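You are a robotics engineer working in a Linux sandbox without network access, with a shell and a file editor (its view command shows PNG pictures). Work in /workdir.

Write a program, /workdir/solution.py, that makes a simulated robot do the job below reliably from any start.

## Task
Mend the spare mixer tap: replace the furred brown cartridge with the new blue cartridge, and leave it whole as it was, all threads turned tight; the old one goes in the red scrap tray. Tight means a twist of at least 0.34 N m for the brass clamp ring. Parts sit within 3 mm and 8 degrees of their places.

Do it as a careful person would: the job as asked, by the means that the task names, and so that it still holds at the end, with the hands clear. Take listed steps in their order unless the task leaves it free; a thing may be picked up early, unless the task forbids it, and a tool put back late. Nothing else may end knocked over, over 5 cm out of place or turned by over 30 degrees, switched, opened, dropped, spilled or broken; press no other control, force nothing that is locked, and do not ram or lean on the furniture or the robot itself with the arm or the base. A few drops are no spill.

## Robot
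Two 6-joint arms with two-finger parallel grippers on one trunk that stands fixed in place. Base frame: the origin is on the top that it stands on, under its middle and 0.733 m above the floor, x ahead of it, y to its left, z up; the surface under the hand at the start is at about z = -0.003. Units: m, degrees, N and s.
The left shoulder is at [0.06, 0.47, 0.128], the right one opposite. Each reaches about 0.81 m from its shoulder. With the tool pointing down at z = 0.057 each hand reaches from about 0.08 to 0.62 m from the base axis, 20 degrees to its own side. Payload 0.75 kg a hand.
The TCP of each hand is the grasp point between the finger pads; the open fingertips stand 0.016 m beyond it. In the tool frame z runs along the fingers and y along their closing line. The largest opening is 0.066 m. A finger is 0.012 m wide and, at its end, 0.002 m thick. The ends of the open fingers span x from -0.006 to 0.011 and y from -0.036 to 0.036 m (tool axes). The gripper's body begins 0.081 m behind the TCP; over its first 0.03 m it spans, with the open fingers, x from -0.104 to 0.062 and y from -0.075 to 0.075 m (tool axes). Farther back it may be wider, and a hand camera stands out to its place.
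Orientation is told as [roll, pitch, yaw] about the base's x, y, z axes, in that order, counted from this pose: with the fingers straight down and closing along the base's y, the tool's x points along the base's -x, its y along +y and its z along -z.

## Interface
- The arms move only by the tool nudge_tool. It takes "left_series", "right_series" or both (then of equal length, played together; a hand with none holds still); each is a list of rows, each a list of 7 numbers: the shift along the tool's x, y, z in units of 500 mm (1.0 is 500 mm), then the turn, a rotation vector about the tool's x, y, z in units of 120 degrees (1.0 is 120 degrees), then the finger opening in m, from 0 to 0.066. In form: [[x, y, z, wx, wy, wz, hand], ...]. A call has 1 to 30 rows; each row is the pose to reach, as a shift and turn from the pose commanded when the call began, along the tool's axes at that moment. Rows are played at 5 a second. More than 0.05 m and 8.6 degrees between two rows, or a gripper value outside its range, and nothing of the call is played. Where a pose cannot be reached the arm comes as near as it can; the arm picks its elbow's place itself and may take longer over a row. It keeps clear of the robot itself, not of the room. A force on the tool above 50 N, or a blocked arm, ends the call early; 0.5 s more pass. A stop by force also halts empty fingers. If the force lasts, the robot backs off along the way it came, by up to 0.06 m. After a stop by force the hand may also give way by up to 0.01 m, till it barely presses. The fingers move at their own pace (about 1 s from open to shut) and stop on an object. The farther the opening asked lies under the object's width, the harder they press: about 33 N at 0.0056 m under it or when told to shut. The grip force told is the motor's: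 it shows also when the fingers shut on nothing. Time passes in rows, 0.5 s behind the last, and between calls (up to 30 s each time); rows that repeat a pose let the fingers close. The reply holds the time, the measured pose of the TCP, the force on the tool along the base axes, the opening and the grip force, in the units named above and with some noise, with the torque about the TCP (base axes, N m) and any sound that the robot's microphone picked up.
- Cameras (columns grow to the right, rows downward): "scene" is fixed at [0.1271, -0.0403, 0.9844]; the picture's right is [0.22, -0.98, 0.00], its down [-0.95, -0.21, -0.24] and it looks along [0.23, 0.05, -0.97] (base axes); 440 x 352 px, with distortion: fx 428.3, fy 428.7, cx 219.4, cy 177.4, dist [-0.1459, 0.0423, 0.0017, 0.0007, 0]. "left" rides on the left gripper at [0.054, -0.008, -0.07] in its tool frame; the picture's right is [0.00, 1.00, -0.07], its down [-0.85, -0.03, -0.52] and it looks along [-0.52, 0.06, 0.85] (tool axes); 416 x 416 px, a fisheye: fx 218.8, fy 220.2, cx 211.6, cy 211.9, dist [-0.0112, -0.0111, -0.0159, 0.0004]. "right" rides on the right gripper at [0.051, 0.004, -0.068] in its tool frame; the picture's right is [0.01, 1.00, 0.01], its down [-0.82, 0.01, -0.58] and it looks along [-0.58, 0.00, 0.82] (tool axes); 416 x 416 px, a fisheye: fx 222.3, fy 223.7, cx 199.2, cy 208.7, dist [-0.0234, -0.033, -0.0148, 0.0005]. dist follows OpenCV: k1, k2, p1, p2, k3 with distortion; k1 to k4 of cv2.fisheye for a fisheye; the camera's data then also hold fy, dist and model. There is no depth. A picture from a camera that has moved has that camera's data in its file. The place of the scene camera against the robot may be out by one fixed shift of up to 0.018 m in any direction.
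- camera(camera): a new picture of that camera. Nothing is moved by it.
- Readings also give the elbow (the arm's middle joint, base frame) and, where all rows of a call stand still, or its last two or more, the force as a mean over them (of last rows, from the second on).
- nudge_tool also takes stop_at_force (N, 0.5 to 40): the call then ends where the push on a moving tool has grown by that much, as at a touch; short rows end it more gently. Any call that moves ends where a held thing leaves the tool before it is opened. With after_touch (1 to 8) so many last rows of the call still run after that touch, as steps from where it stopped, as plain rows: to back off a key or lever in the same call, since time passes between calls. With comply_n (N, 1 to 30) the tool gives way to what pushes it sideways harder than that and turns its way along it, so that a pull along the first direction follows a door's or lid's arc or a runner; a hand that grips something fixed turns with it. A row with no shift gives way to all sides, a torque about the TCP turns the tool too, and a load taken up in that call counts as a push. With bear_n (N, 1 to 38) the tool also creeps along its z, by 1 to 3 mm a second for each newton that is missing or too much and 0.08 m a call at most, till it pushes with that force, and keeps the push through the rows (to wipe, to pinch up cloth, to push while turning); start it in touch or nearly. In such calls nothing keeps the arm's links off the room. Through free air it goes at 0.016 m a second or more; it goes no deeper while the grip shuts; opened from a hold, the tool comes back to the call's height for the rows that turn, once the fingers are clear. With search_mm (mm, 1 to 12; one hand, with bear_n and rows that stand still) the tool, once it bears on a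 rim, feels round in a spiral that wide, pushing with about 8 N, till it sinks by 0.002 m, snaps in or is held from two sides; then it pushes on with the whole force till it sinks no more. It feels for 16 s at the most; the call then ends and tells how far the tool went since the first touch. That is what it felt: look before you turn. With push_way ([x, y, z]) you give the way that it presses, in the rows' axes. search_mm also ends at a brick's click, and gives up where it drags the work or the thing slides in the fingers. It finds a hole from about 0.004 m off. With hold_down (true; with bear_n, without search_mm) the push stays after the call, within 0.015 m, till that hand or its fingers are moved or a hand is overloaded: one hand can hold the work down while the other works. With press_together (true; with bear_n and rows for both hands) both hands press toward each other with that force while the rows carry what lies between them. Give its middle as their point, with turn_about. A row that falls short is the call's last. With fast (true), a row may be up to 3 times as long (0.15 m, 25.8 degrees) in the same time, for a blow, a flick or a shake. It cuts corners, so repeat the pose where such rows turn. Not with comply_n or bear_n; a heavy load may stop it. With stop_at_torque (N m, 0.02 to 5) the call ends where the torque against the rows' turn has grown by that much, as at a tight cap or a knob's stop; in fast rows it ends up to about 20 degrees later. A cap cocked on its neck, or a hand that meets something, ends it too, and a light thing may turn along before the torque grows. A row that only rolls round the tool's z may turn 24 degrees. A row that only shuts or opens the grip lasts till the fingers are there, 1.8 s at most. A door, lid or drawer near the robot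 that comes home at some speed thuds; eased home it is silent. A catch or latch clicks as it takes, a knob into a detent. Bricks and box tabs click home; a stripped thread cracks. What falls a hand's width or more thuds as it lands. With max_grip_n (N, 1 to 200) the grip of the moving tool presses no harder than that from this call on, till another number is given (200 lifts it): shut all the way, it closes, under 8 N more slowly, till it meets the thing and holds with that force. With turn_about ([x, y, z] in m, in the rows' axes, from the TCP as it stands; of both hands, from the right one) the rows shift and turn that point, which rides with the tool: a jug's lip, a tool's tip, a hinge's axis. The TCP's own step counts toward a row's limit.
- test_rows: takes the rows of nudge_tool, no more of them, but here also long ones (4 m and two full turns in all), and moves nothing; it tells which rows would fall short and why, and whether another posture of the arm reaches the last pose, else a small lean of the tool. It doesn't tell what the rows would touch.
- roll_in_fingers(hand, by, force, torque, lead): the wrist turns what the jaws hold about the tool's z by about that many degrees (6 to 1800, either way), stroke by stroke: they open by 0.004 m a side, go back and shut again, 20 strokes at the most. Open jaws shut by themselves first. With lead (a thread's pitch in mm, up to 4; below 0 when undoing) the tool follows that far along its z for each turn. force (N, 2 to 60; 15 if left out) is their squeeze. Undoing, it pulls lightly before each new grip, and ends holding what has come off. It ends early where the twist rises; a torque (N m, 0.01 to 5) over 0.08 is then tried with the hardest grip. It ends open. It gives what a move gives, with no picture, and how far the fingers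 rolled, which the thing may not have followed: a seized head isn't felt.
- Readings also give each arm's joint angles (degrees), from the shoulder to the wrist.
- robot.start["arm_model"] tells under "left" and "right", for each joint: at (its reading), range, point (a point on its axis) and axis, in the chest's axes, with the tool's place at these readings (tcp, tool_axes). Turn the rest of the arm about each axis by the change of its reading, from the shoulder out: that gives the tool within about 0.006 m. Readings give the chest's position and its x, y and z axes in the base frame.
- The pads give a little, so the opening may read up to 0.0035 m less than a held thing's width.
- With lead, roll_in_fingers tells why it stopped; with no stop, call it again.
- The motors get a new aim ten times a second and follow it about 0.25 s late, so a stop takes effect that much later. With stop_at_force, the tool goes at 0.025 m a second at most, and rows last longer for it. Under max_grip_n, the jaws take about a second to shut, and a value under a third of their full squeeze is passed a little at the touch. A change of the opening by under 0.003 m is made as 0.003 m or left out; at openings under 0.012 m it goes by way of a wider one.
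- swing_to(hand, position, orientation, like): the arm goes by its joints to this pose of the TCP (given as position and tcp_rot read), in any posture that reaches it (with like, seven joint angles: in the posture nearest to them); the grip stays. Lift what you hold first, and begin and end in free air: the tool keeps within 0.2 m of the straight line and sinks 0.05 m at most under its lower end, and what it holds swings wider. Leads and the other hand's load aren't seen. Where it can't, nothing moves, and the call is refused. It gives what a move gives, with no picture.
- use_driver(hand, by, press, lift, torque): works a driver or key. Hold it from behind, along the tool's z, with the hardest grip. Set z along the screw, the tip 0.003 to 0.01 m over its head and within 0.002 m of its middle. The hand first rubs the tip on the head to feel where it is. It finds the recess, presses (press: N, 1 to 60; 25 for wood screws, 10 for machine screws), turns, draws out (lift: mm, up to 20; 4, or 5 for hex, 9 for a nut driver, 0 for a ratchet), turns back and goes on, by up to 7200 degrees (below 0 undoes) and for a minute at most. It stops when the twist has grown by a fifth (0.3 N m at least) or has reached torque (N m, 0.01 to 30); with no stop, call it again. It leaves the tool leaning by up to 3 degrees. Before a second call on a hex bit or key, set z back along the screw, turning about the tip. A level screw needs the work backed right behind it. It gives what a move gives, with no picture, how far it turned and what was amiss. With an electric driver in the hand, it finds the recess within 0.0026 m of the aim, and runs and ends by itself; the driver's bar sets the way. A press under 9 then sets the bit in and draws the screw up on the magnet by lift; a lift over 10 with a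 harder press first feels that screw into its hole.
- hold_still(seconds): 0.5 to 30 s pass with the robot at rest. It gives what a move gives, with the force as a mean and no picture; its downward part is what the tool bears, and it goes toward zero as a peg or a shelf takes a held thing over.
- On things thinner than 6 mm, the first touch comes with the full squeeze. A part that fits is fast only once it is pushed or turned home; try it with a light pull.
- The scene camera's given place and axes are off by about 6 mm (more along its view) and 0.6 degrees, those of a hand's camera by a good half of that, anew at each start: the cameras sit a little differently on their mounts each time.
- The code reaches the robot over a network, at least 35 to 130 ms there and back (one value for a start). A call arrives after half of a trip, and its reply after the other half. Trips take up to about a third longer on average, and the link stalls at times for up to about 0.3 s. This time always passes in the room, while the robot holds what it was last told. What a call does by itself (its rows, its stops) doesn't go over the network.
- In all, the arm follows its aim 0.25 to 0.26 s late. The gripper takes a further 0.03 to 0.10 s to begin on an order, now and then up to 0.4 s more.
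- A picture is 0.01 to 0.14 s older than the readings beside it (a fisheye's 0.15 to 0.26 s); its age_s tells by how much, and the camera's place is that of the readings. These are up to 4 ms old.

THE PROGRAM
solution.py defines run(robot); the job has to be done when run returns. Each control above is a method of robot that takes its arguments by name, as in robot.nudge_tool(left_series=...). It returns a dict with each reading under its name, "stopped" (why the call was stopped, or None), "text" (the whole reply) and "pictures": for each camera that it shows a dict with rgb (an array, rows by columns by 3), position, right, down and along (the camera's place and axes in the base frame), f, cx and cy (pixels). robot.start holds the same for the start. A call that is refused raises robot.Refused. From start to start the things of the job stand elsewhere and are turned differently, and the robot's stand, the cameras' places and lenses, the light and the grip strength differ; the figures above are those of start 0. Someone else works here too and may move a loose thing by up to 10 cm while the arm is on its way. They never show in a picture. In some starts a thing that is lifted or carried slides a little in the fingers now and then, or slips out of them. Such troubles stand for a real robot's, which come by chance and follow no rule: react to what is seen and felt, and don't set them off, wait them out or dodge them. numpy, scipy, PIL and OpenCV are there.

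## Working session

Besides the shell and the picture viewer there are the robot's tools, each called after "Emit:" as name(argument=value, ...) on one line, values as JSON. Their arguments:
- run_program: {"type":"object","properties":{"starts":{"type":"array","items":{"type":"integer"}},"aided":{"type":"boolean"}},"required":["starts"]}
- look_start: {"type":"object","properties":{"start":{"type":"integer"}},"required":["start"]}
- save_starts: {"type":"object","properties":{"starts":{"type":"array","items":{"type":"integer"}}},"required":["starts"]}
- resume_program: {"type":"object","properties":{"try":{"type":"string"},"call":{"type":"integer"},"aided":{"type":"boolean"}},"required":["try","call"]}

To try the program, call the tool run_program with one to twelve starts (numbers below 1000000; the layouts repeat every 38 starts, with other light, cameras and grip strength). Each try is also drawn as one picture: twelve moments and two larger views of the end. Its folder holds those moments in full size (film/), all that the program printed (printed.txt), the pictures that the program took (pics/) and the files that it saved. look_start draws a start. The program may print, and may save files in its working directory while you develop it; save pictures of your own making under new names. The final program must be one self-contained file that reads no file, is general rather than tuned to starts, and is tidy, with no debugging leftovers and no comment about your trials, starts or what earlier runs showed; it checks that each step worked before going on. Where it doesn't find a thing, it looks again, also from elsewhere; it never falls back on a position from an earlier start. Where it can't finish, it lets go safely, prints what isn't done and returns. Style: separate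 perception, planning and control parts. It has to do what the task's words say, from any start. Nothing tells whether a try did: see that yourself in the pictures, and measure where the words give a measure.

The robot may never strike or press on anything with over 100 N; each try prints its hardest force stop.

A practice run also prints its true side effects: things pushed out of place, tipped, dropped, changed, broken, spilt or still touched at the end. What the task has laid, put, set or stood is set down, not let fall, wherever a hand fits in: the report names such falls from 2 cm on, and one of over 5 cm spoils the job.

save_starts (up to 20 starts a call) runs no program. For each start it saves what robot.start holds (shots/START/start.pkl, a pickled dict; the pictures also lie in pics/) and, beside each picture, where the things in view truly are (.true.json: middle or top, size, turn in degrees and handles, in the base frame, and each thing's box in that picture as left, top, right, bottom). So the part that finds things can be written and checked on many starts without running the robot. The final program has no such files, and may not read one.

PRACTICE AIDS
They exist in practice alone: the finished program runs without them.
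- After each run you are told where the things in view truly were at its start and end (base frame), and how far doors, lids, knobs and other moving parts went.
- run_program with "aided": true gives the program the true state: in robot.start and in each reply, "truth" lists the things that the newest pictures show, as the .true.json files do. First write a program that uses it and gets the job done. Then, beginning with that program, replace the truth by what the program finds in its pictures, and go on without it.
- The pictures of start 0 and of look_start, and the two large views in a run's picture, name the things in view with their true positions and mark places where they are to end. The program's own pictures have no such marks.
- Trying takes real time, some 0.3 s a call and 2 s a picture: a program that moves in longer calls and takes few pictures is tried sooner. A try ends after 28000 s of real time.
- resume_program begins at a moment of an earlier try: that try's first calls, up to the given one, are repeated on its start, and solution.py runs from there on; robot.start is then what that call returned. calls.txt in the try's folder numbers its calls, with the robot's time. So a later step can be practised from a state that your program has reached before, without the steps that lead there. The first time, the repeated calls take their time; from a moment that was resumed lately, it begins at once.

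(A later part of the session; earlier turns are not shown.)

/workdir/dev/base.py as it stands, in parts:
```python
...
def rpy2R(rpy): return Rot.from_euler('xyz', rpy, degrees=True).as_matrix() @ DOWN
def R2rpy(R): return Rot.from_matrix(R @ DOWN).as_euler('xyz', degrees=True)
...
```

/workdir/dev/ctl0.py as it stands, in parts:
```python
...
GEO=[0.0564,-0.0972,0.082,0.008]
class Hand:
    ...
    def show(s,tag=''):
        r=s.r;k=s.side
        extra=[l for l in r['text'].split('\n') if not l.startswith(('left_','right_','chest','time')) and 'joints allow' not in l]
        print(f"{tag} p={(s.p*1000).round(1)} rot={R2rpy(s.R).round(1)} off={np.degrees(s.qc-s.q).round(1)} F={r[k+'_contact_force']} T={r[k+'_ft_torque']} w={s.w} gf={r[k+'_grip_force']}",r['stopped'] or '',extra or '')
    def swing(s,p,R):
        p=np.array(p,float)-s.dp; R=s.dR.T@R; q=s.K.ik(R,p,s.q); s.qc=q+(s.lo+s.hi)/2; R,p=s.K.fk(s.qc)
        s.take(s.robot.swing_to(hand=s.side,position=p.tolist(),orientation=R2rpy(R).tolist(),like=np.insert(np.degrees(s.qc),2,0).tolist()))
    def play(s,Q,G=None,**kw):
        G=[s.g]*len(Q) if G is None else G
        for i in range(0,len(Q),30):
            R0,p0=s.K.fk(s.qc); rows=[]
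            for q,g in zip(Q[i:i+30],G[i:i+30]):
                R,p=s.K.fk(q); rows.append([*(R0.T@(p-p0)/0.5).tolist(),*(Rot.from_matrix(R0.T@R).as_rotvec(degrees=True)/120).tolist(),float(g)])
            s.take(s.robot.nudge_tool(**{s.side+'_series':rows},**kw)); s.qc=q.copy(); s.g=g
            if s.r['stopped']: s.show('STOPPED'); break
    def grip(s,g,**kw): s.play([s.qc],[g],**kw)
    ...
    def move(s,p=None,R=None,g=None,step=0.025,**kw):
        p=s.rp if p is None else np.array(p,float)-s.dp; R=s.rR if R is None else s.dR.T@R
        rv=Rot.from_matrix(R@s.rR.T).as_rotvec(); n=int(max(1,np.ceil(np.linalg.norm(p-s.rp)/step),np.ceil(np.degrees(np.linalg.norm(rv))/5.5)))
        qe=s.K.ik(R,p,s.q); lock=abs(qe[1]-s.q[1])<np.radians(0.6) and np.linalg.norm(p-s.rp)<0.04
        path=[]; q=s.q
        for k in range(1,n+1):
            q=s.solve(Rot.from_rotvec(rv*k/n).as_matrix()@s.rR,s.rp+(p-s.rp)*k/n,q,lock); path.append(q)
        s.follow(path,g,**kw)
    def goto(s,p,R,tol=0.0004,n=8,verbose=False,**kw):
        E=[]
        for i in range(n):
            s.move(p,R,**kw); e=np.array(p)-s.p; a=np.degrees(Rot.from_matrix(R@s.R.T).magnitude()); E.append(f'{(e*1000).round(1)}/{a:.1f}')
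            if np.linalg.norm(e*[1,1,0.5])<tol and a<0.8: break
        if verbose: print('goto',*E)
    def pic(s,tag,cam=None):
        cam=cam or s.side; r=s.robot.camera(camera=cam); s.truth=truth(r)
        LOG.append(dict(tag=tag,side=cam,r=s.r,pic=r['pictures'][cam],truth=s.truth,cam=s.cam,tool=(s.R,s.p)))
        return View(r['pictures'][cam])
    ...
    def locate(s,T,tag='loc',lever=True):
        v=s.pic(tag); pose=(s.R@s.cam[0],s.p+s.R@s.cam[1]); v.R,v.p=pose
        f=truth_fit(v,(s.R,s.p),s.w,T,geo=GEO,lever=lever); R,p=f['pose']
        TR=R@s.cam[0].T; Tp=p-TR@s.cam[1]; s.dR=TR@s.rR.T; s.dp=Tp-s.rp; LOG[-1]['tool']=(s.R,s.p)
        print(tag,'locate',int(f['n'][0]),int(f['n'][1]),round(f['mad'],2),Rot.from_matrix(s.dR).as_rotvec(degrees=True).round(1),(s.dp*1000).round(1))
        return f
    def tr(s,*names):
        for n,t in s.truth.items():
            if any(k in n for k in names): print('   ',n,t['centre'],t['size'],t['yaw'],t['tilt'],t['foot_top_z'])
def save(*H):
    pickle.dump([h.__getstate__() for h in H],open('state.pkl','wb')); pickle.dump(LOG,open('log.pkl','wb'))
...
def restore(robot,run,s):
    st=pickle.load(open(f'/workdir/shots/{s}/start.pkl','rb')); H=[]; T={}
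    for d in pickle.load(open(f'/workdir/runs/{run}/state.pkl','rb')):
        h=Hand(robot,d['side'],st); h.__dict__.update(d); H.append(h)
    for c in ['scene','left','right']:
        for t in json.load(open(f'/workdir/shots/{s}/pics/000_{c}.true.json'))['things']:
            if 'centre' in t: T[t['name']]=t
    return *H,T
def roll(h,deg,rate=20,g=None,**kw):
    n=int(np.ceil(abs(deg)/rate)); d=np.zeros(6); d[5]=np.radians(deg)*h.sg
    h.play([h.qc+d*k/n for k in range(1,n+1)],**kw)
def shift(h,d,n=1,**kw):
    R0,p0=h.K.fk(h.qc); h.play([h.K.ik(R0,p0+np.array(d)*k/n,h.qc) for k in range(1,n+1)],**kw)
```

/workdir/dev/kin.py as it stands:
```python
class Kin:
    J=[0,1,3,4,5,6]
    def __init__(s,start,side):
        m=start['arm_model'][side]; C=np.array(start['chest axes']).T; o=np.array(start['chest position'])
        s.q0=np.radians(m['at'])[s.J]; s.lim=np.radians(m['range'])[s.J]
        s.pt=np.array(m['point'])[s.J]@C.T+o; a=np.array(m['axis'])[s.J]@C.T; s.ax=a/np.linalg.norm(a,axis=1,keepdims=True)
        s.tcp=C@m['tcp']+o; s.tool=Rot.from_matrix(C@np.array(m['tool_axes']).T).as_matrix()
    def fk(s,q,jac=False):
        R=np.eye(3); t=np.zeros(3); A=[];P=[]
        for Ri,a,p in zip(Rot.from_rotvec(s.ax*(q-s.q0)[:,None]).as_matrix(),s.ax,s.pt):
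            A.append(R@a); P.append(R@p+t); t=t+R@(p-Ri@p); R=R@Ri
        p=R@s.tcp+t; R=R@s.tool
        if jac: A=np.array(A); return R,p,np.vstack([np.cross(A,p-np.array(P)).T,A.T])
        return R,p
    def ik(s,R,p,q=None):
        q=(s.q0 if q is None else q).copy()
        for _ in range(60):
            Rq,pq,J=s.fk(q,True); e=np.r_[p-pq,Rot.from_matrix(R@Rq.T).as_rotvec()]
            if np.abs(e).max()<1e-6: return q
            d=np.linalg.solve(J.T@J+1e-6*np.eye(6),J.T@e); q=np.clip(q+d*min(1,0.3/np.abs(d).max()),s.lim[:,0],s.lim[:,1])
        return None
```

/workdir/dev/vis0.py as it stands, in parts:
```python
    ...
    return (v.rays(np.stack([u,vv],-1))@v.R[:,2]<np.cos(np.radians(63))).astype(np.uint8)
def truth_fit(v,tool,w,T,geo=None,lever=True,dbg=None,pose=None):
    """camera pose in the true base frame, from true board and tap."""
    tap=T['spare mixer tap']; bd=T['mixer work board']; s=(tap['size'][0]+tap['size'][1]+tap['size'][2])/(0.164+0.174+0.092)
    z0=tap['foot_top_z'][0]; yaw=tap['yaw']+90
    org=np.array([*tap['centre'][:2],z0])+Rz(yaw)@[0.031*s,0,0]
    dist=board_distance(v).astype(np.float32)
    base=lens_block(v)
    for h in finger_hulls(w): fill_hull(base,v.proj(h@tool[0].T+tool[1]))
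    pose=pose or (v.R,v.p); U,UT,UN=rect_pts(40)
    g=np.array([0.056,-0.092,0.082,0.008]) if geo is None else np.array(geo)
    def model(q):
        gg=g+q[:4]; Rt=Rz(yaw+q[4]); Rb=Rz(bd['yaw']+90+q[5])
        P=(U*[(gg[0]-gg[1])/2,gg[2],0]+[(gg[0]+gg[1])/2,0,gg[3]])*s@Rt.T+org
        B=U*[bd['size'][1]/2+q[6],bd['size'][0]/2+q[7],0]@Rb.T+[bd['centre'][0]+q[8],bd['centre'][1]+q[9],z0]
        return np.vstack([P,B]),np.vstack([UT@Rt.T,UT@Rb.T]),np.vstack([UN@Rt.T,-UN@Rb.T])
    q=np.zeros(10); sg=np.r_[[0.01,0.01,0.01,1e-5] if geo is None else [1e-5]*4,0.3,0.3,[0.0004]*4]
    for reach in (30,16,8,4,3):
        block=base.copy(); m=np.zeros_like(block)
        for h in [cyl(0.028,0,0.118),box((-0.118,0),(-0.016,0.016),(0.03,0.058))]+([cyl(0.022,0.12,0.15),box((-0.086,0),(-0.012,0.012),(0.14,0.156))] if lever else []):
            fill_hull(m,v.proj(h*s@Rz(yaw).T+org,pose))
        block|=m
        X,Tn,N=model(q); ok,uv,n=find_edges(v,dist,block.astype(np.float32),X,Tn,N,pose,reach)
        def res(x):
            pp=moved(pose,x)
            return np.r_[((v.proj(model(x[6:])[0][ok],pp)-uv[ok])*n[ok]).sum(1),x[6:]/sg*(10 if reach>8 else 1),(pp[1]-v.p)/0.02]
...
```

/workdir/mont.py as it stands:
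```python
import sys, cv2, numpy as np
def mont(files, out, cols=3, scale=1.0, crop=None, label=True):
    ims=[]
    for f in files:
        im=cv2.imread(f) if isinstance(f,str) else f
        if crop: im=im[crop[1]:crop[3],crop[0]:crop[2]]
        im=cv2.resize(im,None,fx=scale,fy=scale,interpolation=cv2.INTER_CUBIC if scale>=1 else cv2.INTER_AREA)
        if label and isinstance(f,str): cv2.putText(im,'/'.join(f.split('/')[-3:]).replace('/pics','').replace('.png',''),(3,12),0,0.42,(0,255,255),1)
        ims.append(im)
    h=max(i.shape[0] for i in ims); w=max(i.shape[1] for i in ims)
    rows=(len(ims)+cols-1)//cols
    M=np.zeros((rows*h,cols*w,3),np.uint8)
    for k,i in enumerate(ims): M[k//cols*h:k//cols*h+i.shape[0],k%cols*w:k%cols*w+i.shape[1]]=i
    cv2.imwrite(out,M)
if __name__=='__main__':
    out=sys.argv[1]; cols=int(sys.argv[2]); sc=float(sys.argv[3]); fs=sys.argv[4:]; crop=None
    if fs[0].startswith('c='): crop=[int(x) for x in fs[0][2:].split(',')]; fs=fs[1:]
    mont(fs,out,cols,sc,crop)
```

Emit:
resume_program(try="005_start0", call=51, aided=true)

```text
start 0: the program ran to its end; ended at 84 s after 50 calls; force stops 0; side effects: tap cover is still touched; picture: runs/006_start0/film.png
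truly, at the start (base frame, m): new blue cartridge middle [0.331, 0.169, 0.041], turned -8.0 degrees; chrome cover middle [0.375, 0.047, 0.105], turned -85.0 degrees; tap lever middle [0.343, 0.045, 0.146], turned -85.0 degrees; red scrap tray top [0.425, -0.164, 0.011], turned 101.0 degrees; spare mixer tap middle [0.344, 0.045, 0.053], turned -85.0 degrees; red scrap tray middle [0.425, -0.164, 0.019], turned 101.0 degrees; mixer work board middle [0.345, 0.045, 0.002], turned -85.0 degrees; mixer tap leaflet middle [0.62, 0.137, 0.12], turned -82.0 degrees
truly, at the end (base frame, m): new blue cartridge middle [0.331, 0.169, 0.041], turned -8.0 degrees; chrome cover middle [0.375, 0.048, 0.105], turned -65.0 degrees; tap lever middle [0.29, 0.279, 0.023], turned -85.0 degrees; furred brown cartridge middle [0.375, 0.048, 0.113], turned -85.0 degrees; red scrap tray top [0.425, -0.164, 0.011], turned 101.0 degrees; spare mixer tap middle [0.344, 0.045, 0.053], turned -85.0 degrees; mixer work board middle [0.345, 0.045, 0.002], turned -85.0 degrees; red scrap tray middle [0.425, -0.164, 0.019], turned 101.0 degrees; mixer tap leaflet middle [0.62, 0.137, 0.12], turned -82.0 degrees
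9.9  25.9] 4.9 [319.5 279.7  24.3] 9.0 [319.5 279.6  23.9] 19.5 [319.5 279.6  23.8] 24.4 [319.7 279.3  23.1] 31.0     tap lever [0.29, 0.279, 0.023] [0.043, 0.107, 0.032] -85.0 0 [0.007, 0.039]
loc locate 123 94 0.11 [-1.5  0.4 -5. ] [ 0.2 -0.4  2. ]
    new blue cartridge [0.331, 0.169, 0.041] [0.031, 0.031, 0.069] -8.0 0 [0.007, 0.075]
    chrome cover [0.375, 0.048, 0.105] [0.055, 0.055, 0.036] -85.0 0 [0.087, 0.123]
    furred brown cartridge [0.375, 0.048, 0.113] [0.031, 0.031, 0.069] -85.0 0 [0.078, 0.147]
loc locate 114 37 0.11 [-0.8  0.7 -4.6] [-0.2 -0.4 -0.6]
loc locate 99 15 0.1 [-0.9  0.9 -4.7] [ 0.  -0.4 -1. ]
grip p=[375.5  47.7 108. ] rot=[-0.1  0.3  5.3] off=[ 0.  -1.9 -1.   0.   0.2  0. ] F=[-1.7, 1.1, -0.7] T=[-0.12, -0.16, 0.01] w=0.054 gf=32.6  ['heard: pop']
roll0 p=[375.5  47.7 108. ] rot=[-0.1  0.3  7.1] off=[ 0.  -1.9 -1.   0.   0.1  0.2] F=[1.4, -1.2, -0.4] T=[0.03, 0.0, -0.01] w=0.054 gf=32.9  
roll1 p=[375.5  47.7 108. ] rot=[-0.2  0.3  8.9] off=[ 0.  -1.8 -1.1 -0.   0.3  0.4] F=[-2.8, 4.6, -0.2] T=[-0.05, -0.06, -0.04] w=0.054 gf=33.0  
roll2 p=[375.5  47.7 108. ] rot=[-0.1  0.4 10.9] off=[ 0.  -1.9 -1.  -0.1  0.2  0.5] F=[1.1, -1.9, -0.1] T=[0.05, 0.0, 0.0] w=0.054 gf=32.4  
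roll3 p=[375.5  47.7 108. ] rot=[-0.1  0.3 12.9] off=[-0.  -1.9 -1.   0.   0.2  0.4] F=[1.5, -1.8, -0.2] T=[0.05, 0.02, -0.03] w=0.054 gf=32.9  
roll4 p=[375.5  47.7 108. ] rot=[-0.   0.3 15.1] off=[ 0.  -1.9 -1.   0.   0.2  0.2] F=[0.9, -2.0, 0.2] T=[0.06, -0.01, -0.05] w=0.054 gf=32.7  
roll5 p=[375.5  47.7 108. ] rot=[-0.1  0.3 17. ] off=[ 0.  -1.8 -1.1 -0.   0.3  0.3] F=[1.3, -1.5, -0.9] T=[0.08, 0.0, 0.01] w=0.054 gf=32.7  
roll6 p=[375.5  47.7 108. ] rot=[-0.1  0.3 19.1] off=[ 0.  -1.9 -1.  -0.   0.2  0.2] F=[1.5, -1.5, 0.0] T=[0.04, 0.02, -0.02] w=0.054 gf=33.0  
roll7 p=[375.5  47.7 108. ] rot=[-0.   0.4 21. ] off=[ 0.  -1.9 -1.  -0.   0.2  0.4] F=[-1.2, 2.4, -0.5] T=[-0.05, -0.08, -0.04] w=0.054 gf=32.6  
roll8 p=[375.5  47.7 108. ] rot=[-0.1  0.3 22.8] off=[-0.  -1.8 -1.1  0.   0.3  0.5] F=[6.2, -8.6, 0.9] T=[0.17, 0.1, -0.04] w=0.054 gf=33.0  
roll9 p=[375.6  47.7 108. ] rot=[-0.   0.3 25. ] off=[ 0.  -1.8 -1.   0.   0.2  0.3] F=[1.9, -2.0, -0.4] T=[0.09, -0.02, -0.03] w=0.054 gf=32.6  
    chrome cover [0.375, 0.048, 0.105] [0.055, 0.055, 0.036] -65.0 0 [0.086, 0.123]
    furred brown cartridge [0.375, 0.048, 0.113] [0.031, 0.031, 0.069] -85.0 0 [0.078, 0.147]
    spare mixer tap [0.344, 0.045, 0.053] [0.164, 0.174, 0.092] -85.0 0 [0.007, 0.099]
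```

```bash
cd /workdir; head -c 900 runs/006_start0/printed.txt; tail -1 runs/006_start0/calls.txt; cat > dev/e4.py <<'E'
def run(robot):
    L,Rr,T=restore(robot,'006_start0',0); c=np.array([0.375,0.0475,0]); R=rpy2R([0,0,5])
    try:
        roll(L,-20)
        for k in range(6): L.move(c+[0,0,0.113+0.005*k],R); print((L.p*1000).round(1),L.r['left_contact_force'][2],end=' ')
        L.move(c+[0,0,0.185],R,step=0.01); L.locate(T,lever=False); L.tr('cover','ring','brown'); Rr.pic('side')
        a=np.array([0.42,0.25,0])
        L.move(a+[0,0,0.18],R); L.goto(a+[0,0,0.04],R,tol=0.003); 
        for k in range(6): shift(L,[0,0,-0.003]); print((L.p*1000).round(1),L.r['left_contact_force'][2],end=' ')
        L.grip(0.066); L.move(a+[0,0,0.09],R,step=0.01); L.pic('down'); L.tr('cover')
        L.move(a+[0,0,0.19],R); L.goto(c+[0,0,0.18],R,tol=0.002); L.locate(T,lever=False); L.tr('cart','cover','ring')
        L.goto(c+[0,0,0.15],R,tol=0.001); L.locate(T,lever=False)
        L.goto(c+[0,0,0.110],R,tol=0.0007,step=0.01); L.locate(T,lever=False)
        L.grip(0.0); L.show('grip')
        for k in range(10): roll(L,2); L.show(f'roll{k}')
        L.pic('rolled'); L.tr('ring','spare','brown')
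    finally: save(L,Rr)
E
cat dev/base.py dev/vis0.py dev/kin.py dev/ctl0.py dev/e4.py > solution.py
```

```text
loc locate 91 46 0.1 [-1.2 -0.4 -4.4] [-2.3 -2.3 -1.5]
[317.6 279.1 205.2] [317.6 279.1 205.2] [317.6 279.1 205.2] [317.6 279.1 205.2] [317.6 279.1 205.2] [317.6 279.1 205.2] [320.3 280.8  35.4] 6.1 [320.5 280.5  31.7] 5.9 [319.8 279.9  29.6] 5.2 [319.3 279.9  25.9] 4.9 [319.5 279.7  24.3] 9.0 [319.5 279.6  23.9] 19.5 [319.5 279.6  23.8] 24.4 [319.7 279.3  23.1] 31.0     tap lever [0.29, 0.279, 0.023] [0.043, 0.107, 0.032] -85.0 0 [0.007, 0.039]
loc locate 123 94 0.11 [-1.5  0.4 -5. ] [ 0.2 -0.4  2. ]
    new blue cartridge [0.331, 0.169, 0.041] [0.031, 0.031, 0.069] -8.0 0 [0.007, 0.075]
    chrome cover [0.375, 0.048, 0.105] [0.055, 0.055, 0.036] -85.0 0 [0.087, 0.123]
    furred brown cartridge [0.375, 0.048, 0.113] [0.031, 0.031, 0.069] -85.0 0 [0.078, 0.147]
loc locate 114 37 0.11 [-0.8  0.7 -4.6] [-0.2 -0.4 -0.6]
loc locate 99 15 0.1 [-0.9  0.9 -4.7] [ 0.  -0.4 -1. ]
grip p=[375.5 101 83.5 s camera
```

Emit:
resume_program(try="006_start0", call=101, aided=true)

```text
start 0: the program ran to its end; ended at 121 s after 42 calls; force stops 0; side effects: tap ring is still touched; picture: runs/007_start0/film.png
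truly, at the start (base frame, m): new blue cartridge middle [0.331, 0.169, 0.041], turned -8.0 degrees; chrome cover middle [0.375, 0.047, 0.105], turned -85.0 degrees; tap lever middle [0.343, 0.045, 0.146], turned -85.0 degrees; red scrap tray top [0.425, -0.164, 0.011], turned 101.0 degrees; spare mixer tap middle [0.344, 0.045, 0.053], turned -85.0 degrees; red scrap tray middle [0.425, -0.164, 0.019], turned 101.0 degrees; mixer work board middle [0.345, 0.045, 0.002], turned -85.0 degrees; mixer tap leaflet middle [0.62, 0.137, 0.12], turned -82.0 degrees
truly, at the end (base frame, m): new blue cartridge middle [0.331, 0.169, 0.041], turned -8.0 degrees; brass clamp ring middle [0.375, 0.048, 0.104], turned -65.0 degrees; chrome cover middle [0.419, 0.251, 0.025], turned -84.0 degrees; tap lever middle [0.29, 0.279, 0.023], turned -85.0 degrees; furred brown cartridge middle [0.375, 0.048, 0.113], turned -85.0 degrees; red scrap tray top [0.425, -0.164, 0.011], turned 101.0 degrees; spare mixer tap middle [0.344, 0.045, 0.053], turned -85.0 degrees; mixer work board middle [0.345, 0.045, 0.002], turned -85.0 degrees; red scrap tray middle [0.425, -0.164, 0.019], turned 101.0 degrees; mixer tap leaflet middle [0.62, 0.137, 0.12], turned -82.0 degrees
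.  251.6  28. ] 11.3     chrome cover [0.42, 0.251, 0.025] [0.055, 0.055, 0.036] -84.0 0 [0.007, 0.043]
loc locate 123 80 0.14 [-1.1  0.6 -4.9] [0.3 2.4 0.5]
    new blue cartridge [0.331, 0.169, 0.041] [0.031, 0.031, 0.069] -8.0 0 [0.007, 0.075]
    brass clamp ring [0.375, 0.048, 0.104] [0.048, 0.048, 0.024] -85.0 0 [0.093, 0.116]
    chrome cover [0.42, 0.251, 0.025] [0.055, 0.055, 0.036] -84.0 0 [0.007, 0.043]
    furred brown cartridge [0.375, 0.048, 0.113] [0.031, 0.031, 0.069] -85.0 0 [0.078, 0.147]
loc locate 115 36 0.14 [-0.9  0.6 -4.7] [-0.3 -0.6 -0.9]
loc locate 98 8 0.25 [ 4.9 -0.4 -5.8] [ -3.  -14.4  -1.8]
grip p=[372.3  33.7 107.7] rot=[ 5.3 -1.9  3.6] off=[-0.2 -2.3 -0.3  0.3  0.3 -0.3] F=[16.0, -23.5, 4.7] T=[0.75, 0.32, 0.0] w=0.047 gf=32.9  
roll0 p=[372.1  33.9 107.8] rot=[ 5.2 -1.8  5. ] off=[-0.1 -2.2 -0.4  0.1  0.3  0.4] F=[7.4, -12.1, -0.6] T=[0.43, -0.11, -0.1] w=0.047 gf=32.7  
roll1 p=[372.1  33.9 107.7] rot=[ 5.2 -2.   7.1] off=[-0.1 -2.3 -0.4  0.1  0.2  0.3] F=[15.8, -21.8, 3.1] T=[0.62, 0.22, -0.05] w=0.047 gf=32.5  
roll2 p=[372.1  33.9 107.7] rot=[ 5.1 -2.2  9. ] off=[-0.1 -2.3 -0.3  0.1  0.2  0.4] F=[6.9, -10.3, 0.6] T=[-0.18, -0.12, -0.09] w=0.047 gf=32.7  
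roll3 p=[372.1  33.9 107.8] rot=[ 5.  -2.4 11.3] off=[-0.1 -2.2 -0.4  0.   0.3  0.1] F=[6.6, -9.3, -0.1] T=[-0.12, -0.03, -0.1] w=0.047 gf=32.8  
roll4 p=[372.1  33.9 107.8] rot=[ 4.9 -2.5 13.1] off=[-0.1 -2.2 -0.3  0.   0.2  0.3] F=[3.0, -3.3, 0.2] T=[-0.29, -0.03, -0.1] w=0.047 gf=33.0  
roll5 p=[372.1  33.9 107.8] rot=[ 4.9 -2.7 15. ] off=[-0.1 -2.3 -0.3  0.   0.2  0.4] F=[11.2, -15.6, -0.3] T=[-0.13, 0.05, -0.1] w=0.047 gf=32.9  
roll6 p=[372.1  33.9 107.8] rot=[ 4.8 -2.8 16.9] off=[-0.1 -2.3 -0.3  0.   0.1  0.5] F=[7.0, -10.0, 1.0] T=[-0.22, -0.07, -0.07] w=0.047 gf=33.4  
roll7 p=[372.1  34.  107.7] rot=[ 4.5 -3.1 19.1] off=[-0.1 -2.1 -0.6  0.1  0.5  0.3] F=[17.6, -24.9, 4.0] T=[0.73, 0.36, -0.09] w=0.047 gf=32.9  
roll8 p=[372.1  33.9 107.7] rot=[ 4.3 -3.3 21.3] off=[-0.1 -2.1 -0.7  0.1  0.6  0.1] F=[7.7, -10.8, 0.1] T=[0.07, 0.06, -0.14] w=0.047 gf=33.1  
roll9 p=[372.1  34.  107.7] rot=[ 4.3 -3.4 23. ] off=[-0.1 -2.1 -0.7  0.1  0.6  0.4] F=[8.1, -10.2, 0.4] T=[-0.07, 0.05, -0.09] w=0.047 gf=33.0  
    brass clamp ring [0.375, 0.048, 0.104] [0.048, 0.048, 0.024] -65.0 0 [0.093, 0.116]
    furred brown cartridge [0.375, 0.048, 0.113] [0.031, 0.031, 0.069] -85.0 0 [0.078, 0.147]
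    spare mixer tap [0.344, 0.045, 0.053] [0.164, 0.174, 0.092] -85.0 0 [0.007, 0.099]
```

```bash
cd /workdir; head -c 900 runs/007_start0/printed.txt; tail -1 runs/007_start0/calls.txt; python3 - <<'E'
import pickle,cv2,numpy as np
from mont import mont
A=pickle.load(open('runs/006_start0/log.pkl','rb')); B=pickle.load(open('runs/007_start0/log.pkl','rb'))
mont([np.ascontiguousarray(e['pic']['rgb'][:330,:,::-1]) for e in [A[1],A[3],A[4],B[0],B[1],B[2],B[3],B[4],B[5]]],'v/a.png',3,1.4)
E
```

```text
[375.7  48.  111.7] -8.0 [375.3  47.8 118.5] -7.7 [374.4  47.5 121.1] -8.0 [375.2  47.3 129.1] -8.3 [375.3  47.2 132.3] -8.6 [374.8  48.  137.6] -9.6 loc locate 119 75 0.11 [-1.1  0.7 -5. ] [-0.2  0.2 -1. ]
    brass clamp ring [0.375, 0.048, 0.104] [0.048, 0.048, 0.024] -85.0 0 [0.093, 0.116]
    chrome cover [0.375, 0.045, 0.176] [0.055, 0.055, 0.036] -86.0 1 [0.157, 0.194]
    furred brown cartridge [0.375, 0.048, 0.113] [0.031, 0.031, 0.069] -85.0 0 [0.078, 0.147]
[418.1 251.7  38.6] 5.5 [418.3 251.9  36.2] 5.6 [418.3 251.7  32.7] 5.5 [418.9 251.5  30.3] 5.4 [418.7 251.7  28.4] 7.7 [419.  251.6  28. ] 11.3     chrome cover [0.42, 0.251, 0.025] [0.055, 0.055, 0.036] -84.0 0 [0.007, 0.043]
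loc locate 123 80 0.14 [-1.1  0.6 -4.9] [0.3 2.4 0.5]
    new blue cartridge [0.331, 0.169, 0.041] [0.031, 0.031, 0.069] -8.0 0 [0.007, 0.075]
    brass clamp ring [0.375, 0.048, 0.104] [0.048, 0.048143 121.3 s camera
```

View /workdir/v/a.png

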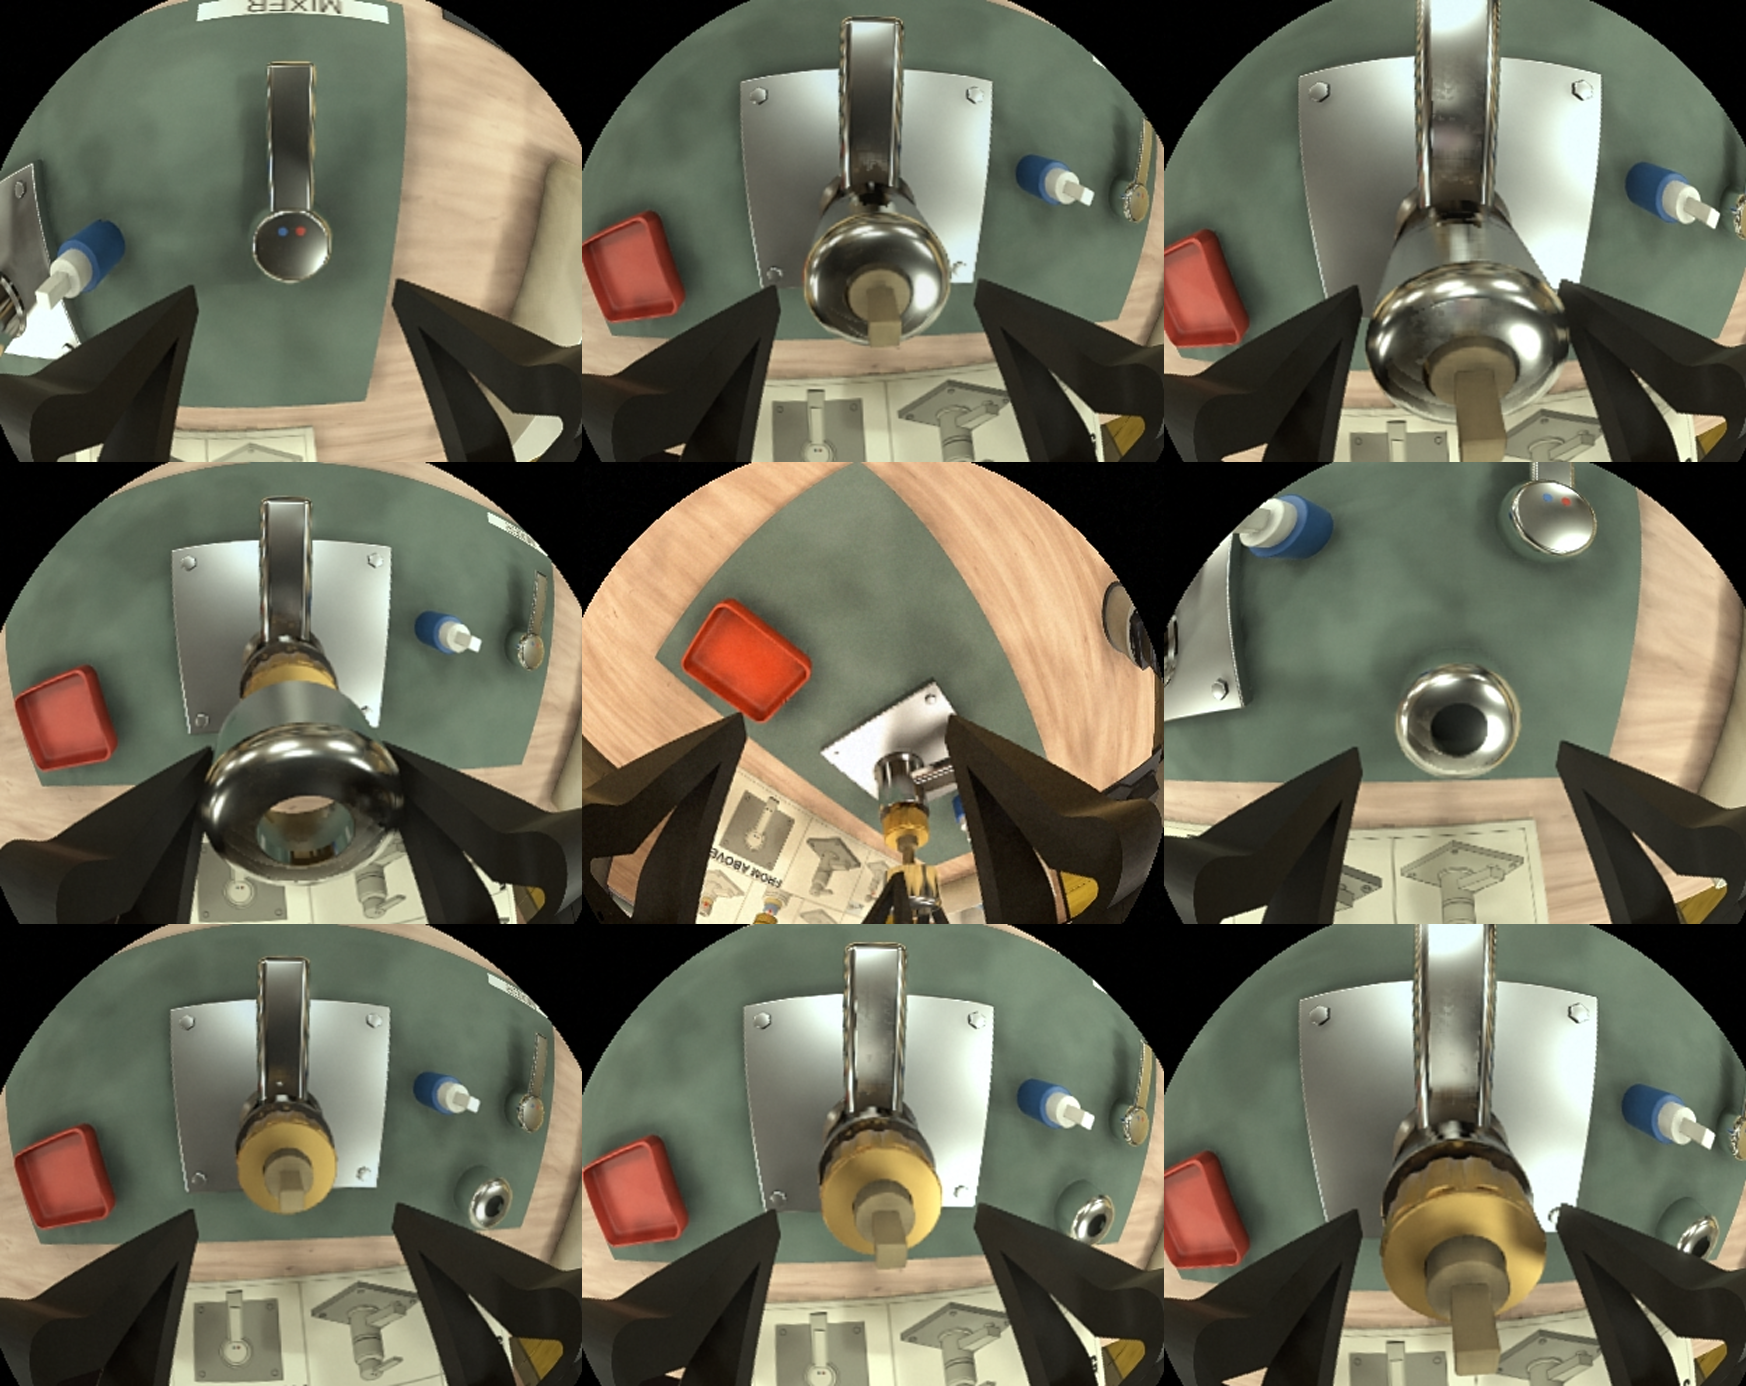

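```bash
cd /workdir; python3 - <<'E'
s=open('dev/vis0.py').read()
s=s.replace("dbg=None,pose=None):","dbg=None,pose=None,reaches=(30,16,8,4,3)):").replace("for reach in (30,16,8,4,3):","for reach in reaches:")
open('dev/vis0.py','w').write(s)
s=open('dev/ctl0.py').read()
s=s.replace("geo=GEO,lever=lever)","geo=GEO,lever=lever,reaches=(8,4,3) if s.dp.any() else (30,16,8,4,3))")
open('dev/ctl0.py','w').write(s)
E
cat > dev/e4.py <<'E'
def run(robot):
    L,Rr,T=restore(robot,'007_start0',0); c=np.array([0.375,0.0475,0]); R=rpy2R([0,0,5])
    L.dR=Rot.from_rotvec([-0.9,0.6,-4.7],degrees=True).as_matrix(); L.dp=np.array([-0.0003,-0.0006,-0.0009])
    def brief(): print(f"({R2rpy(L.R)[2]:.0f} {np.degrees(L.qc-L.q)[5]:.1f} {L.r['left_ft_torque'][2]}{L.r.get('heard','')})",end='')
    try:
        for k in range(40):
            roll(L,-5 if k<4 else -2); brief()
            if L.r['left_ft_torque'][2]>0.6: break
        L.pic('tight'); L.tr('ring','spare','brown')
        for k in range(12): roll(L,2); brief()
        for st in range(4):
            roll(L,120-R2rpy(L.R)[2]); brief(); L.pic('turn'); L.tr('ring')
            L.grip(0.06); roll(L,-240); L.grip(0); L.show()
    finally: save(L,Rr)
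E
cat dev/base.py dev/vis0.py dev/kin.py dev/ctl0.py dev/e4.py > solution.py
```

```text
(no output)
```

Emit:
resume_program(try="007_start0", call=143, aided=true)

```text
start 0: the program ran to its end; ended at 182 s after 55 calls; force stops 0; side effects: tap ring is still touched; picture: runs/008_start0/film.png
truly, at the start (base frame, m): new blue cartridge middle [0.331, 0.169, 0.041], turned -8.0 degrees; chrome cover middle [0.375, 0.047, 0.105], turned -85.0 degrees; tap lever middle [0.343, 0.045, 0.146], turned -85.0 degrees; red scrap tray top [0.425, -0.164, 0.011], turned 101.0 degrees; spare mixer tap middle [0.344, 0.045, 0.053], turned -85.0 degrees; red scrap tray middle [0.425, -0.164, 0.019], turned 101.0 degrees; mixer work board middle [0.345, 0.045, 0.002], turned -85.0 degrees; mixer tap leaflet middle [0.62, 0.137, 0.12], turned -82.0 degrees
truly, at the end (base frame, m): new blue cartridge middle [0.331, 0.169, 0.041], turned -8.0 degrees; brass clamp ring middle [0.374, 0.05, 0.108], turned 42.0 degrees; chrome cover middle [0.419, 0.252, 0.025], turned -84.0 degrees; tap lever middle [0.29, 0.279, 0.023], turned -85.0 degrees; furred brown cartridge middle [0.374, 0.05, 0.113], turned -85.0 degrees; red scrap tray top [0.425, -0.164, 0.011], turned 101.0 degrees; spare mixer tap middle [0.344, 0.047, 0.053], turned -85.0 degrees; mixer work board middle [0.345, 0.045, 0.002], turned -85.0 degrees; red scrap tray middle [0.425, -0.164, 0.019], turned 101.0 degrees; mixer tap leaflet middle [0.62, 0.137, 0.12], turned -82.0 degrees
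(20 -0.4 0.07)(15 -0.5 0.06)(10 -0.7 0.09)(5 -0.7 0.08)(3 -0.6 0.16)(1 -0.7 0.12)(-0 -1.0 0.17)(-2 -1.1 0.21)(-4 -1.2 0.28)(-6 -1.4 0.31)(-7 -2.0 0.39)(-9 -2.3 0.49)(-12 -1.8 0.43)(-15 -0.7 0.14)(-16 -1.0 0.26)(-18 -1.2 0.22)(-20 -1.3 0.25)(-22 -1.7 0.36)(-24 -1.6 0.47)(-25 -2.0 0.54)(-27 -2.6 0.56)(-29 -2.6 0.65)    brass clamp ring [0.375, 0.048, 0.104] [0.048, 0.048, 0.024] -101.0 0 [0.093, 0.116]
    furred brown cartridge [0.375, 0.048, 0.112] [0.031, 0.031, 0.069] -85.0 0 [0.078, 0.147]
    spare mixer tap [0.344, 0.045, 0.053] [0.164, 0.174, 0.092] -85.0 0 [0.007, 0.099]
(-29 -0.5 0.14)(-29 1.4 -0.35)(-27 1.7 -0.44)(-25 2.0 -0.47)(-23 1.5 -0.47)(-21 1.4 -0.37)(-18 0.9 -0.23)(-16 0.8 -0.18)(-14 1.0 -0.17)(-12 0.8 -0.18)(-10 0.7 -0.14)(-8 0.6 -0.12)(116 4.2 -0.01)    brass clamp ring [0.373, 0.05, 0.105] [0.048, 0.048, 0.024] 41.0 0 [0.093, 0.117]
 p=[374.1  48.8 109. ] rot=[   0.    -0.5 -122.7] off=[-0.  -2.  -0.7 -0.1  0.2  3.4] F=[3.5, -5.6, -0.1] T=[0.14, 0.05, 0.02] w=0.0456 gf=32.6  
(117 6.7 -0.09)    brass clamp ring [0.374, 0.05, 0.106] [0.048, 0.048, 0.024] -78.0 0 [0.094, 0.118]
 p=[374.8  49.5 110.1] rot=[   0.1   -0.6 -122.5] off=[ 0.1 -1.9 -0.8 -0.2  0.3  6.1] F=[5.6, -7.3, -0.4] T=[-0.29, -0.1, 0.03] w=0.0456 gf=32.5  
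(117 9.3 -0.04)    brass clamp ring [0.374, 0.05, 0.107] [0.048, 0.048, 0.024] 161.0 0 [0.095, 0.119]
 p=[375.4  50.7 110.7] rot=[  -0.1   -0.7 -122.2] off=[ 0.3 -1.8 -0.7 -0.4  0.   8.5] F=[-15.4, 20.5, -10.0] T=[-0.44, -0.25, 0.01] w=0.0456 gf=33.0  
(117 11.7 -0.05)    brass clamp ring [0.374, 0.05, 0.108] [0.048, 0.048, 0.024] 41.0 0 [0.096, 0.12]
 p=[376.4  51.1 111.1] rot=[  -0.1   -0.9 -122.2] off=[ 0.5 -1.8 -0.7 -0.5  0.1 10.9] F=[-5.1, 4.9, -0.5] T=[-0.08, -0.02, 0.02] w=0.0456 gf=32.4
```

```bash
cd /workdir; tail -1 runs/008_start0/calls.txt; cat > dev/e4.py <<'E'
def run(robot):
    L,Rr,T=restore(robot,'008_start0',0); R=rpy2R([0,0,5]); L.qc[5]=L.q[5]
    try:
        for st in range(3):
            for k in range(2):
                roll(L,120,rate=12); L.show('a'); L.play([L.qc]); print(np.degrees(L.qc-L.q)[5].round(1)); L.pic('turn'); L.tr('ring')
            L.grip(0.06); roll(L,-240 if st<2 else -112); L.grip(0); print('back',np.degrees(L.qc-L.q)[5].round(1))
        for k in range(4): shift(L,[0,0,0.003]); L.show()
        L.pic('pull'); L.tr('ring','spare','brown')
    finally: save(L,Rr)
E
cat dev/base.py dev/vis0.py dev/kin.py dev/ctl0.py dev/e4.py > solution.py
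```

```text
198 181.6 s nudge_tool
```

Emit:
resume_program(try="008_start0", call=198, aided=true)

```text
start 0: the program ran to its end; ended at 222 s after 32 calls; force stops 0; side effects: tap ring is still touched; picture: runs/009_start0/film.png
truly, at the start (base frame, m): new blue cartridge middle [0.331, 0.169, 0.041], turned -8.0 degrees; chrome cover middle [0.375, 0.047, 0.105], turned -85.0 degrees; tap lever middle [0.343, 0.045, 0.146], turned -85.0 degrees; red scrap tray top [0.425, -0.164, 0.011], turned 101.0 degrees; spare mixer tap middle [0.344, 0.045, 0.053], turned -85.0 degrees; red scrap tray middle [0.425, -0.164, 0.019], turned 101.0 degrees; mixer work board middle [0.345, 0.045, 0.002], turned -85.0 degrees; mixer tap leaflet middle [0.62, 0.137, 0.12], turned -82.0 degrees
truly, at the end (base frame, m): new blue cartridge middle [0.331, 0.169, 0.041], turned -8.0 degrees; brass clamp ring middle [0.374, 0.051, 0.118], turned 40.0 degrees; chrome cover middle [0.419, 0.252, 0.025], turned -84.0 degrees; tap lever middle [0.29, 0.279, 0.023], turned -85.0 degrees; furred brown cartridge middle [0.375, 0.051, 0.113], turned -85.0 degrees; red scrap tray top [0.425, -0.164, 0.011], turned 101.0 degrees; spare mixer tap middle [0.344, 0.047, 0.053], turned -85.0 degrees; mixer work board middle [0.345, 0.045, 0.002], turned -85.0 degrees; red scrap tray middle [0.425, -0.164, 0.019], turned 101.0 degrees; mixer tap leaflet middle [0.62, 0.137, 0.12], turned -82.0 degrees
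a p=[373.6  49.  111.4] rot=[-0.8  0.5 -2.8] off=[ 0.2 -1.7 -0.7 -0.7  0.1  0.3] F=[4.0, -7.4, 0.1] T=[-0.05, -0.25, -0.07] w=0.0456 gf=32.8  
0.3
    brass clamp ring [0.375, 0.049, 0.108] [0.048, 0.048, 0.024] 162.0 0 [0.097, 0.12]
a p=[376.   48.7 112.1] rot=[  0.6   0.9 116.8] off=[ 0.2 -1.7 -0.6 -0.4  0.5  0.7] F=[16.1, -22.0, 4.3] T=[0.39, -0.16, -0.04] w=0.0456 gf=32.9  
0.5
    brass clamp ring [0.374, 0.05, 0.109] [0.048, 0.048, 0.024] -78.0 0 [0.097, 0.121]
back -0.0
a p=[375.8  50.1 112. ] rot=[-0.9  0.3 -2.9] off=[ 0.4 -1.7 -0.7 -0.6  0.3  0.6] F=[-2.6, 1.8, -0.7] T=[-0.32, -0.41, -0.09] w=0.0456 gf=32.2  
0.3
    brass clamp ring [0.375, 0.05, 0.109] [0.048, 0.048, 0.024] 42.0 0 [0.098, 0.121]
a p=[375.8  50.1 112.7] rot=[  0.8   0.6 117.2] off=[ 0.4 -1.7 -0.6 -0.6  0.1  0.5] F=[9.1, -12.2, 2.8] T=[0.29, 0.29, -0.04] w=0.0456 gf=33.2  
0.3
    brass clamp ring [0.375, 0.05, 0.11] [0.048, 0.048, 0.024] 162.0 2 [0.097, 0.123]
back -0.2
a p=[375.6  50.2 112.4] rot=[-0.8  0.4 -2.8] off=[ 0.4 -1.7 -0.6 -0.6 -0.   0.5] F=[-8.9, 9.9, -0.8] T=[-0.4, -0.16, 0.0] w=0.0456 gf=32.8  
0.3
    brass clamp ring [0.375, 0.05, 0.111] [0.048, 0.048, 0.024] -78.0 2 [0.098, 0.123]
a p=[375.8  50.6 113.9] rot=[  0.8   0.6 117.3] off=[ 0.4 -1.5 -0.7 -0.6  0.1  0.4] F=[0.4, -1.8, -1.5] T=[0.11, 0.16, -0.02] w=0.0456 gf=32.6  
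0.1
    brass clamp ring [0.375, 0.051, 0.112] [0.048, 0.048, 0.024] 42.0 2 [0.099, 0.125]
back 0.0
 p=[376.4  50.  113.7] rot=[-1.1  0.3  5.7] off=[ 0.4 -1.5 -1.3 -0.6  0.9  0. ] F=[-2.0, 2.6, -3.7] T=[-0.33, -0.16, -0.03] w=0.047 gf=33.1  
 p=[376.   50.7 115. ] rot=[-0.9  0.4  5.7] off=[ 0.4 -1.5 -1.6 -0.6  1.   0. ] F=[-6.2, 6.4, -8.4] T=[-0.41, -0.27, 0.01] w=0.047 gf=32.9  
 p=[375.5  50.9 117.7] rot=[-0.7  0.5  5.7] off=[ 0.4 -1.5 -1.6 -0.6  0.8 -0. ] F=[-7.2, 9.1, -9.1] T=[-0.38, -0.23, 0.0] w=0.047 gf=33.2  
 p=[375.8  50.6 121.9] rot=[-0.7  0.5  5.7] off=[ 0.4 -1.6 -1.3 -0.6  0.5 -0. ] F=[-8.3, 10.1, -9.3] T=[-0.38, -0.21, -0.06] w=0.047 gf=33.8  
    brass clamp ring [0.374, 0.051, 0.118] [0.048, 0.048, 0.024] 40.0 0 [0.106, 0.129]
    furred brown cartridge [0.375, 0.051, 0.113] [0.031, 0.031, 0.069] -85.0 1 [0.078, 0.147]
    spare mixer tap [0.344, 0.047, 0.053] [0.164, 0.174, 0.092] -85.0 0 [0.007, 0.099]
```

```bash
cd /workdir; head -n 14 runs/009_start0/printed.txt
```

```text
a p=[373.6  49.  111.4] rot=[-0.8  0.5 -2.8] off=[ 0.2 -1.7 -0.7 -0.7  0.1  0.3] F=[4.0, -7.4, 0.1] T=[-0.05, -0.25, -0.07] w=0.0456 gf=32.8  
0.3
    brass clamp ring [0.375, 0.049, 0.108] [0.048, 0.048, 0.024] 162.0 0 [0.097, 0.12]
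a p=[376.   48.7 112.1] rot=[  0.6   0.9 116.8] off=[ 0.2 -1.7 -0.6 -0.4  0.5  0.7] F=[16.1, -22.0, 4.3] T=[0.39, -0.16, -0.04] w=0.0456 gf=32.9  
0.5
    brass clamp ring [0.374, 0.05, 0.109] [0.048, 0.048, 0.024] -78.0 0 [0.097, 0.121]
back -0.0
a p=[375.8  50.1 112. ] rot=[-0.9  0.3 -2.9] off=[ 0.4 -1.7 -0.7 -0.6  0.3  0.6] F=[-2.6, 1.8, -0.7] T=[-0.32, -0.41, -0.09] w=0.0456 gf=32.2  
0.3
    brass clamp ring [0.375, 0.05, 0.109] [0.048, 0.048, 0.024] 42.0 0 [0.098, 0.121]
a p=[375.8  50.1 112.7] rot=[  0.8   0.6 117.2] off=[ 0.4 -1.7 -0.6 -0.6  0.1  0.5] F=[9.1, -12.2, 2.8] T=[0.29, 0.29, -0.04] w=0.0456 gf=33.2  
0.3
    brass clamp ring [0.375, 0.05, 0.11] [0.048, 0.048, 0.024] 162.0 2 [0.097, 0.123]
back -0.2
```

```bash
cd /workdir; tail -1 runs/009_start0/calls.txt; cat > dev/e4.py <<'E'
def run(robot):
    L,Rr,T=restore(robot,'009_start0',0); R=rpy2R([0,0,5]); c=np.array([0.375,0.05,0]); T['spare mixer tap']['centre'][1]=0.0473
    try:
        L.move(c+[0,0,0.185],R,step=0.01); L.locate(T,lever=False); L.tr('ring'); Rr.pic('side')
        a=np.array([0.23,0.20,0])
        L.move(a+[0,0,0.18],R); L.swing(a+[0,0,0.15],R); L.goto(a+[0,0,0.035],R,tol=0.003); 
        for k in range(6): shift(L,[0,0,-0.003]); print((L.p*1000).round(1)[2],L.r['left_contact_force'][2],end=' ')
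        L.grip(0.066); L.move(a+[0,0,0.09],R,step=0.01); L.pic('down'); L.tr('ring')
        L.move(a+[0,0,0.19],R); L.goto(c+[0,0,0.18],R,tol=0.002); L.locate(T,lever=False)
        L.goto(c+[0,0,0.15],R,tol=0.001); L.locate(T,lever=False)
        L.goto(c+[0,0,0.118],R,tol=0.0007,step=0.01); L.locate(T,lever=False)
        L.grip(0.0); L.show('grip')
        for k in range(6): shift(L,[0,0,0.003]); print((L.p*1000).round(1)[2],L.r['left_contact_force'][2],L.r.get('heard',''),end=' ')
        L.move(c+[0,0,0.17],R,step=0.01); L.locate(T,lever=False); L.tr('brown','spare')
        L.move(c+[-0.02,0.14,0.17],R)
        Rr.locate(T,lever=False)
        Rr.move([0.36,0.01,0.15],rpy2R([0,-30,60])); Rr.locate(T,lever=False)
        Rr.move([0.395,0.08,0.135],rpy2R([0,-30,60])); Rr.pic('bore')
        Rr.move([0.33,-0.07,0.15],rpy2R([0,-30,60])); 
        Rr.move([0.33,-0.07,0.07],rpy2R([0,-40,65])); 
        L.move(c+[0,0,0.17],R);  Rr.pic('side')
    finally: save(L,Rr)
E
cat dev/base.py dev/vis0.py dev/kin.py dev/ctl0.py dev/e4.py > solution.py
```

```text
230 221.5 s camera
```

Emit:
resume_program(try="009_start0", call=230, aided=true)

```text
start 0: the program ran to its end; ended at 269 s after 50 calls; force stops 0; side effects: tap old is still touched; picture: runs/010_start0/film.png
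truly, at the start (base frame, m): new blue cartridge middle [0.331, 0.169, 0.041], turned -8.0 degrees; chrome cover middle [0.375, 0.047, 0.105], turned -85.0 degrees; tap lever middle [0.343, 0.045, 0.146], turned -85.0 degrees; red scrap tray top [0.425, -0.164, 0.011], turned 101.0 degrees; spare mixer tap middle [0.344, 0.045, 0.053], turned -85.0 degrees; red scrap tray middle [0.425, -0.164, 0.019], turned 101.0 degrees; mixer work board middle [0.345, 0.045, 0.002], turned -85.0 degrees; mixer tap leaflet middle [0.62, 0.137, 0.12], turned -82.0 degrees
truly, at the end (base frame, m): new blue cartridge middle [0.331, 0.169, 0.041], turned -8.0 degrees; brass clamp ring middle [0.229, 0.201, 0.018], turned 40.0 degrees; chrome cover middle [0.419, 0.252, 0.025], turned -84.0 degrees; tap lever middle [0.29, 0.279, 0.023], turned -85.0 degrees; furred brown cartridge middle [0.376, 0.05, 0.156], turned -83.0 degrees; red scrap tray top [0.425, -0.164, 0.011], turned 101.0 degrees; spare mixer tap middle [0.344, 0.047, 0.053], turned -85.0 degrees; mixer work board middle [0.345, 0.045, 0.002], turned -85.0 degrees; red scrap tray middle [0.425, -0.164, 0.019], turned 101.0 degrees; mixer tap leaflet middle [0.62, 0.137, 0.12], turned -82.0 degrees
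loc locate 121 84 0.1 [-1.2  0.6 -5. ] [ 0.1  0.2 -1. ]
    brass clamp ring [0.376, 0.053, 0.181] [0.048, 0.048, 0.024] 39.0 1 [0.169, 0.193]
32.9 7.0 29.7 6.3 27.4 5.7 23.9 5.7 23.5 12.1 22.8 17.1     brass clamp ring [0.229, 0.201, 0.018] [0.048, 0.048, 0.024] 40.0 0 [0.007, 0.03]
loc locate 123 86 0.12 [-1.2  0.6 -4.9] [-0.4 -0.1  0.3]
loc locate 115 40 0.1 [-0.8  0.9 -4.9] [ 0.1 -0.3 -2. ]
loc locate 103 22 0.11 [-0.9  1.1 -4.8] [ 0.9 -0.2 -0.8]
grip p=[376.3  50.  121.5] rot=[0.3 0.3 5.1] off=[ 0.1 -2.3 -0.3  0.1 -0.4  0. ] F=[-5.8, 8.5, -2.9] T=[-0.34, -0.25, -0.06] w=0.029 gf=32.6  
123.1 -3.9  125.8 -10.1  129.7 -6.8  131.9 -10.0  134.3 -9.8  137.6 -8.8  loc locate 121 67 0.1 [-1.   0.6 -4.9] [-0.1  0.3 -0.4]
    furred brown cartridge [0.375, 0.05, 0.162] [0.031, 0.031, 0.069] -85.0 0 [0.128, 0.197]
    spare mixer tap [0.344, 0.047, 0.053] [0.164, 0.174, 0.092] -85.0 0 [0.007, 0.099]
loc locate 75 93 0.09 [-0.2  0.5 -4.2] [-3.5 -2.  -3.4]
loc locate 97 39 0.1 [-0.4  2.1 -3.4] [-0.4 -6.2 -0.2]
```

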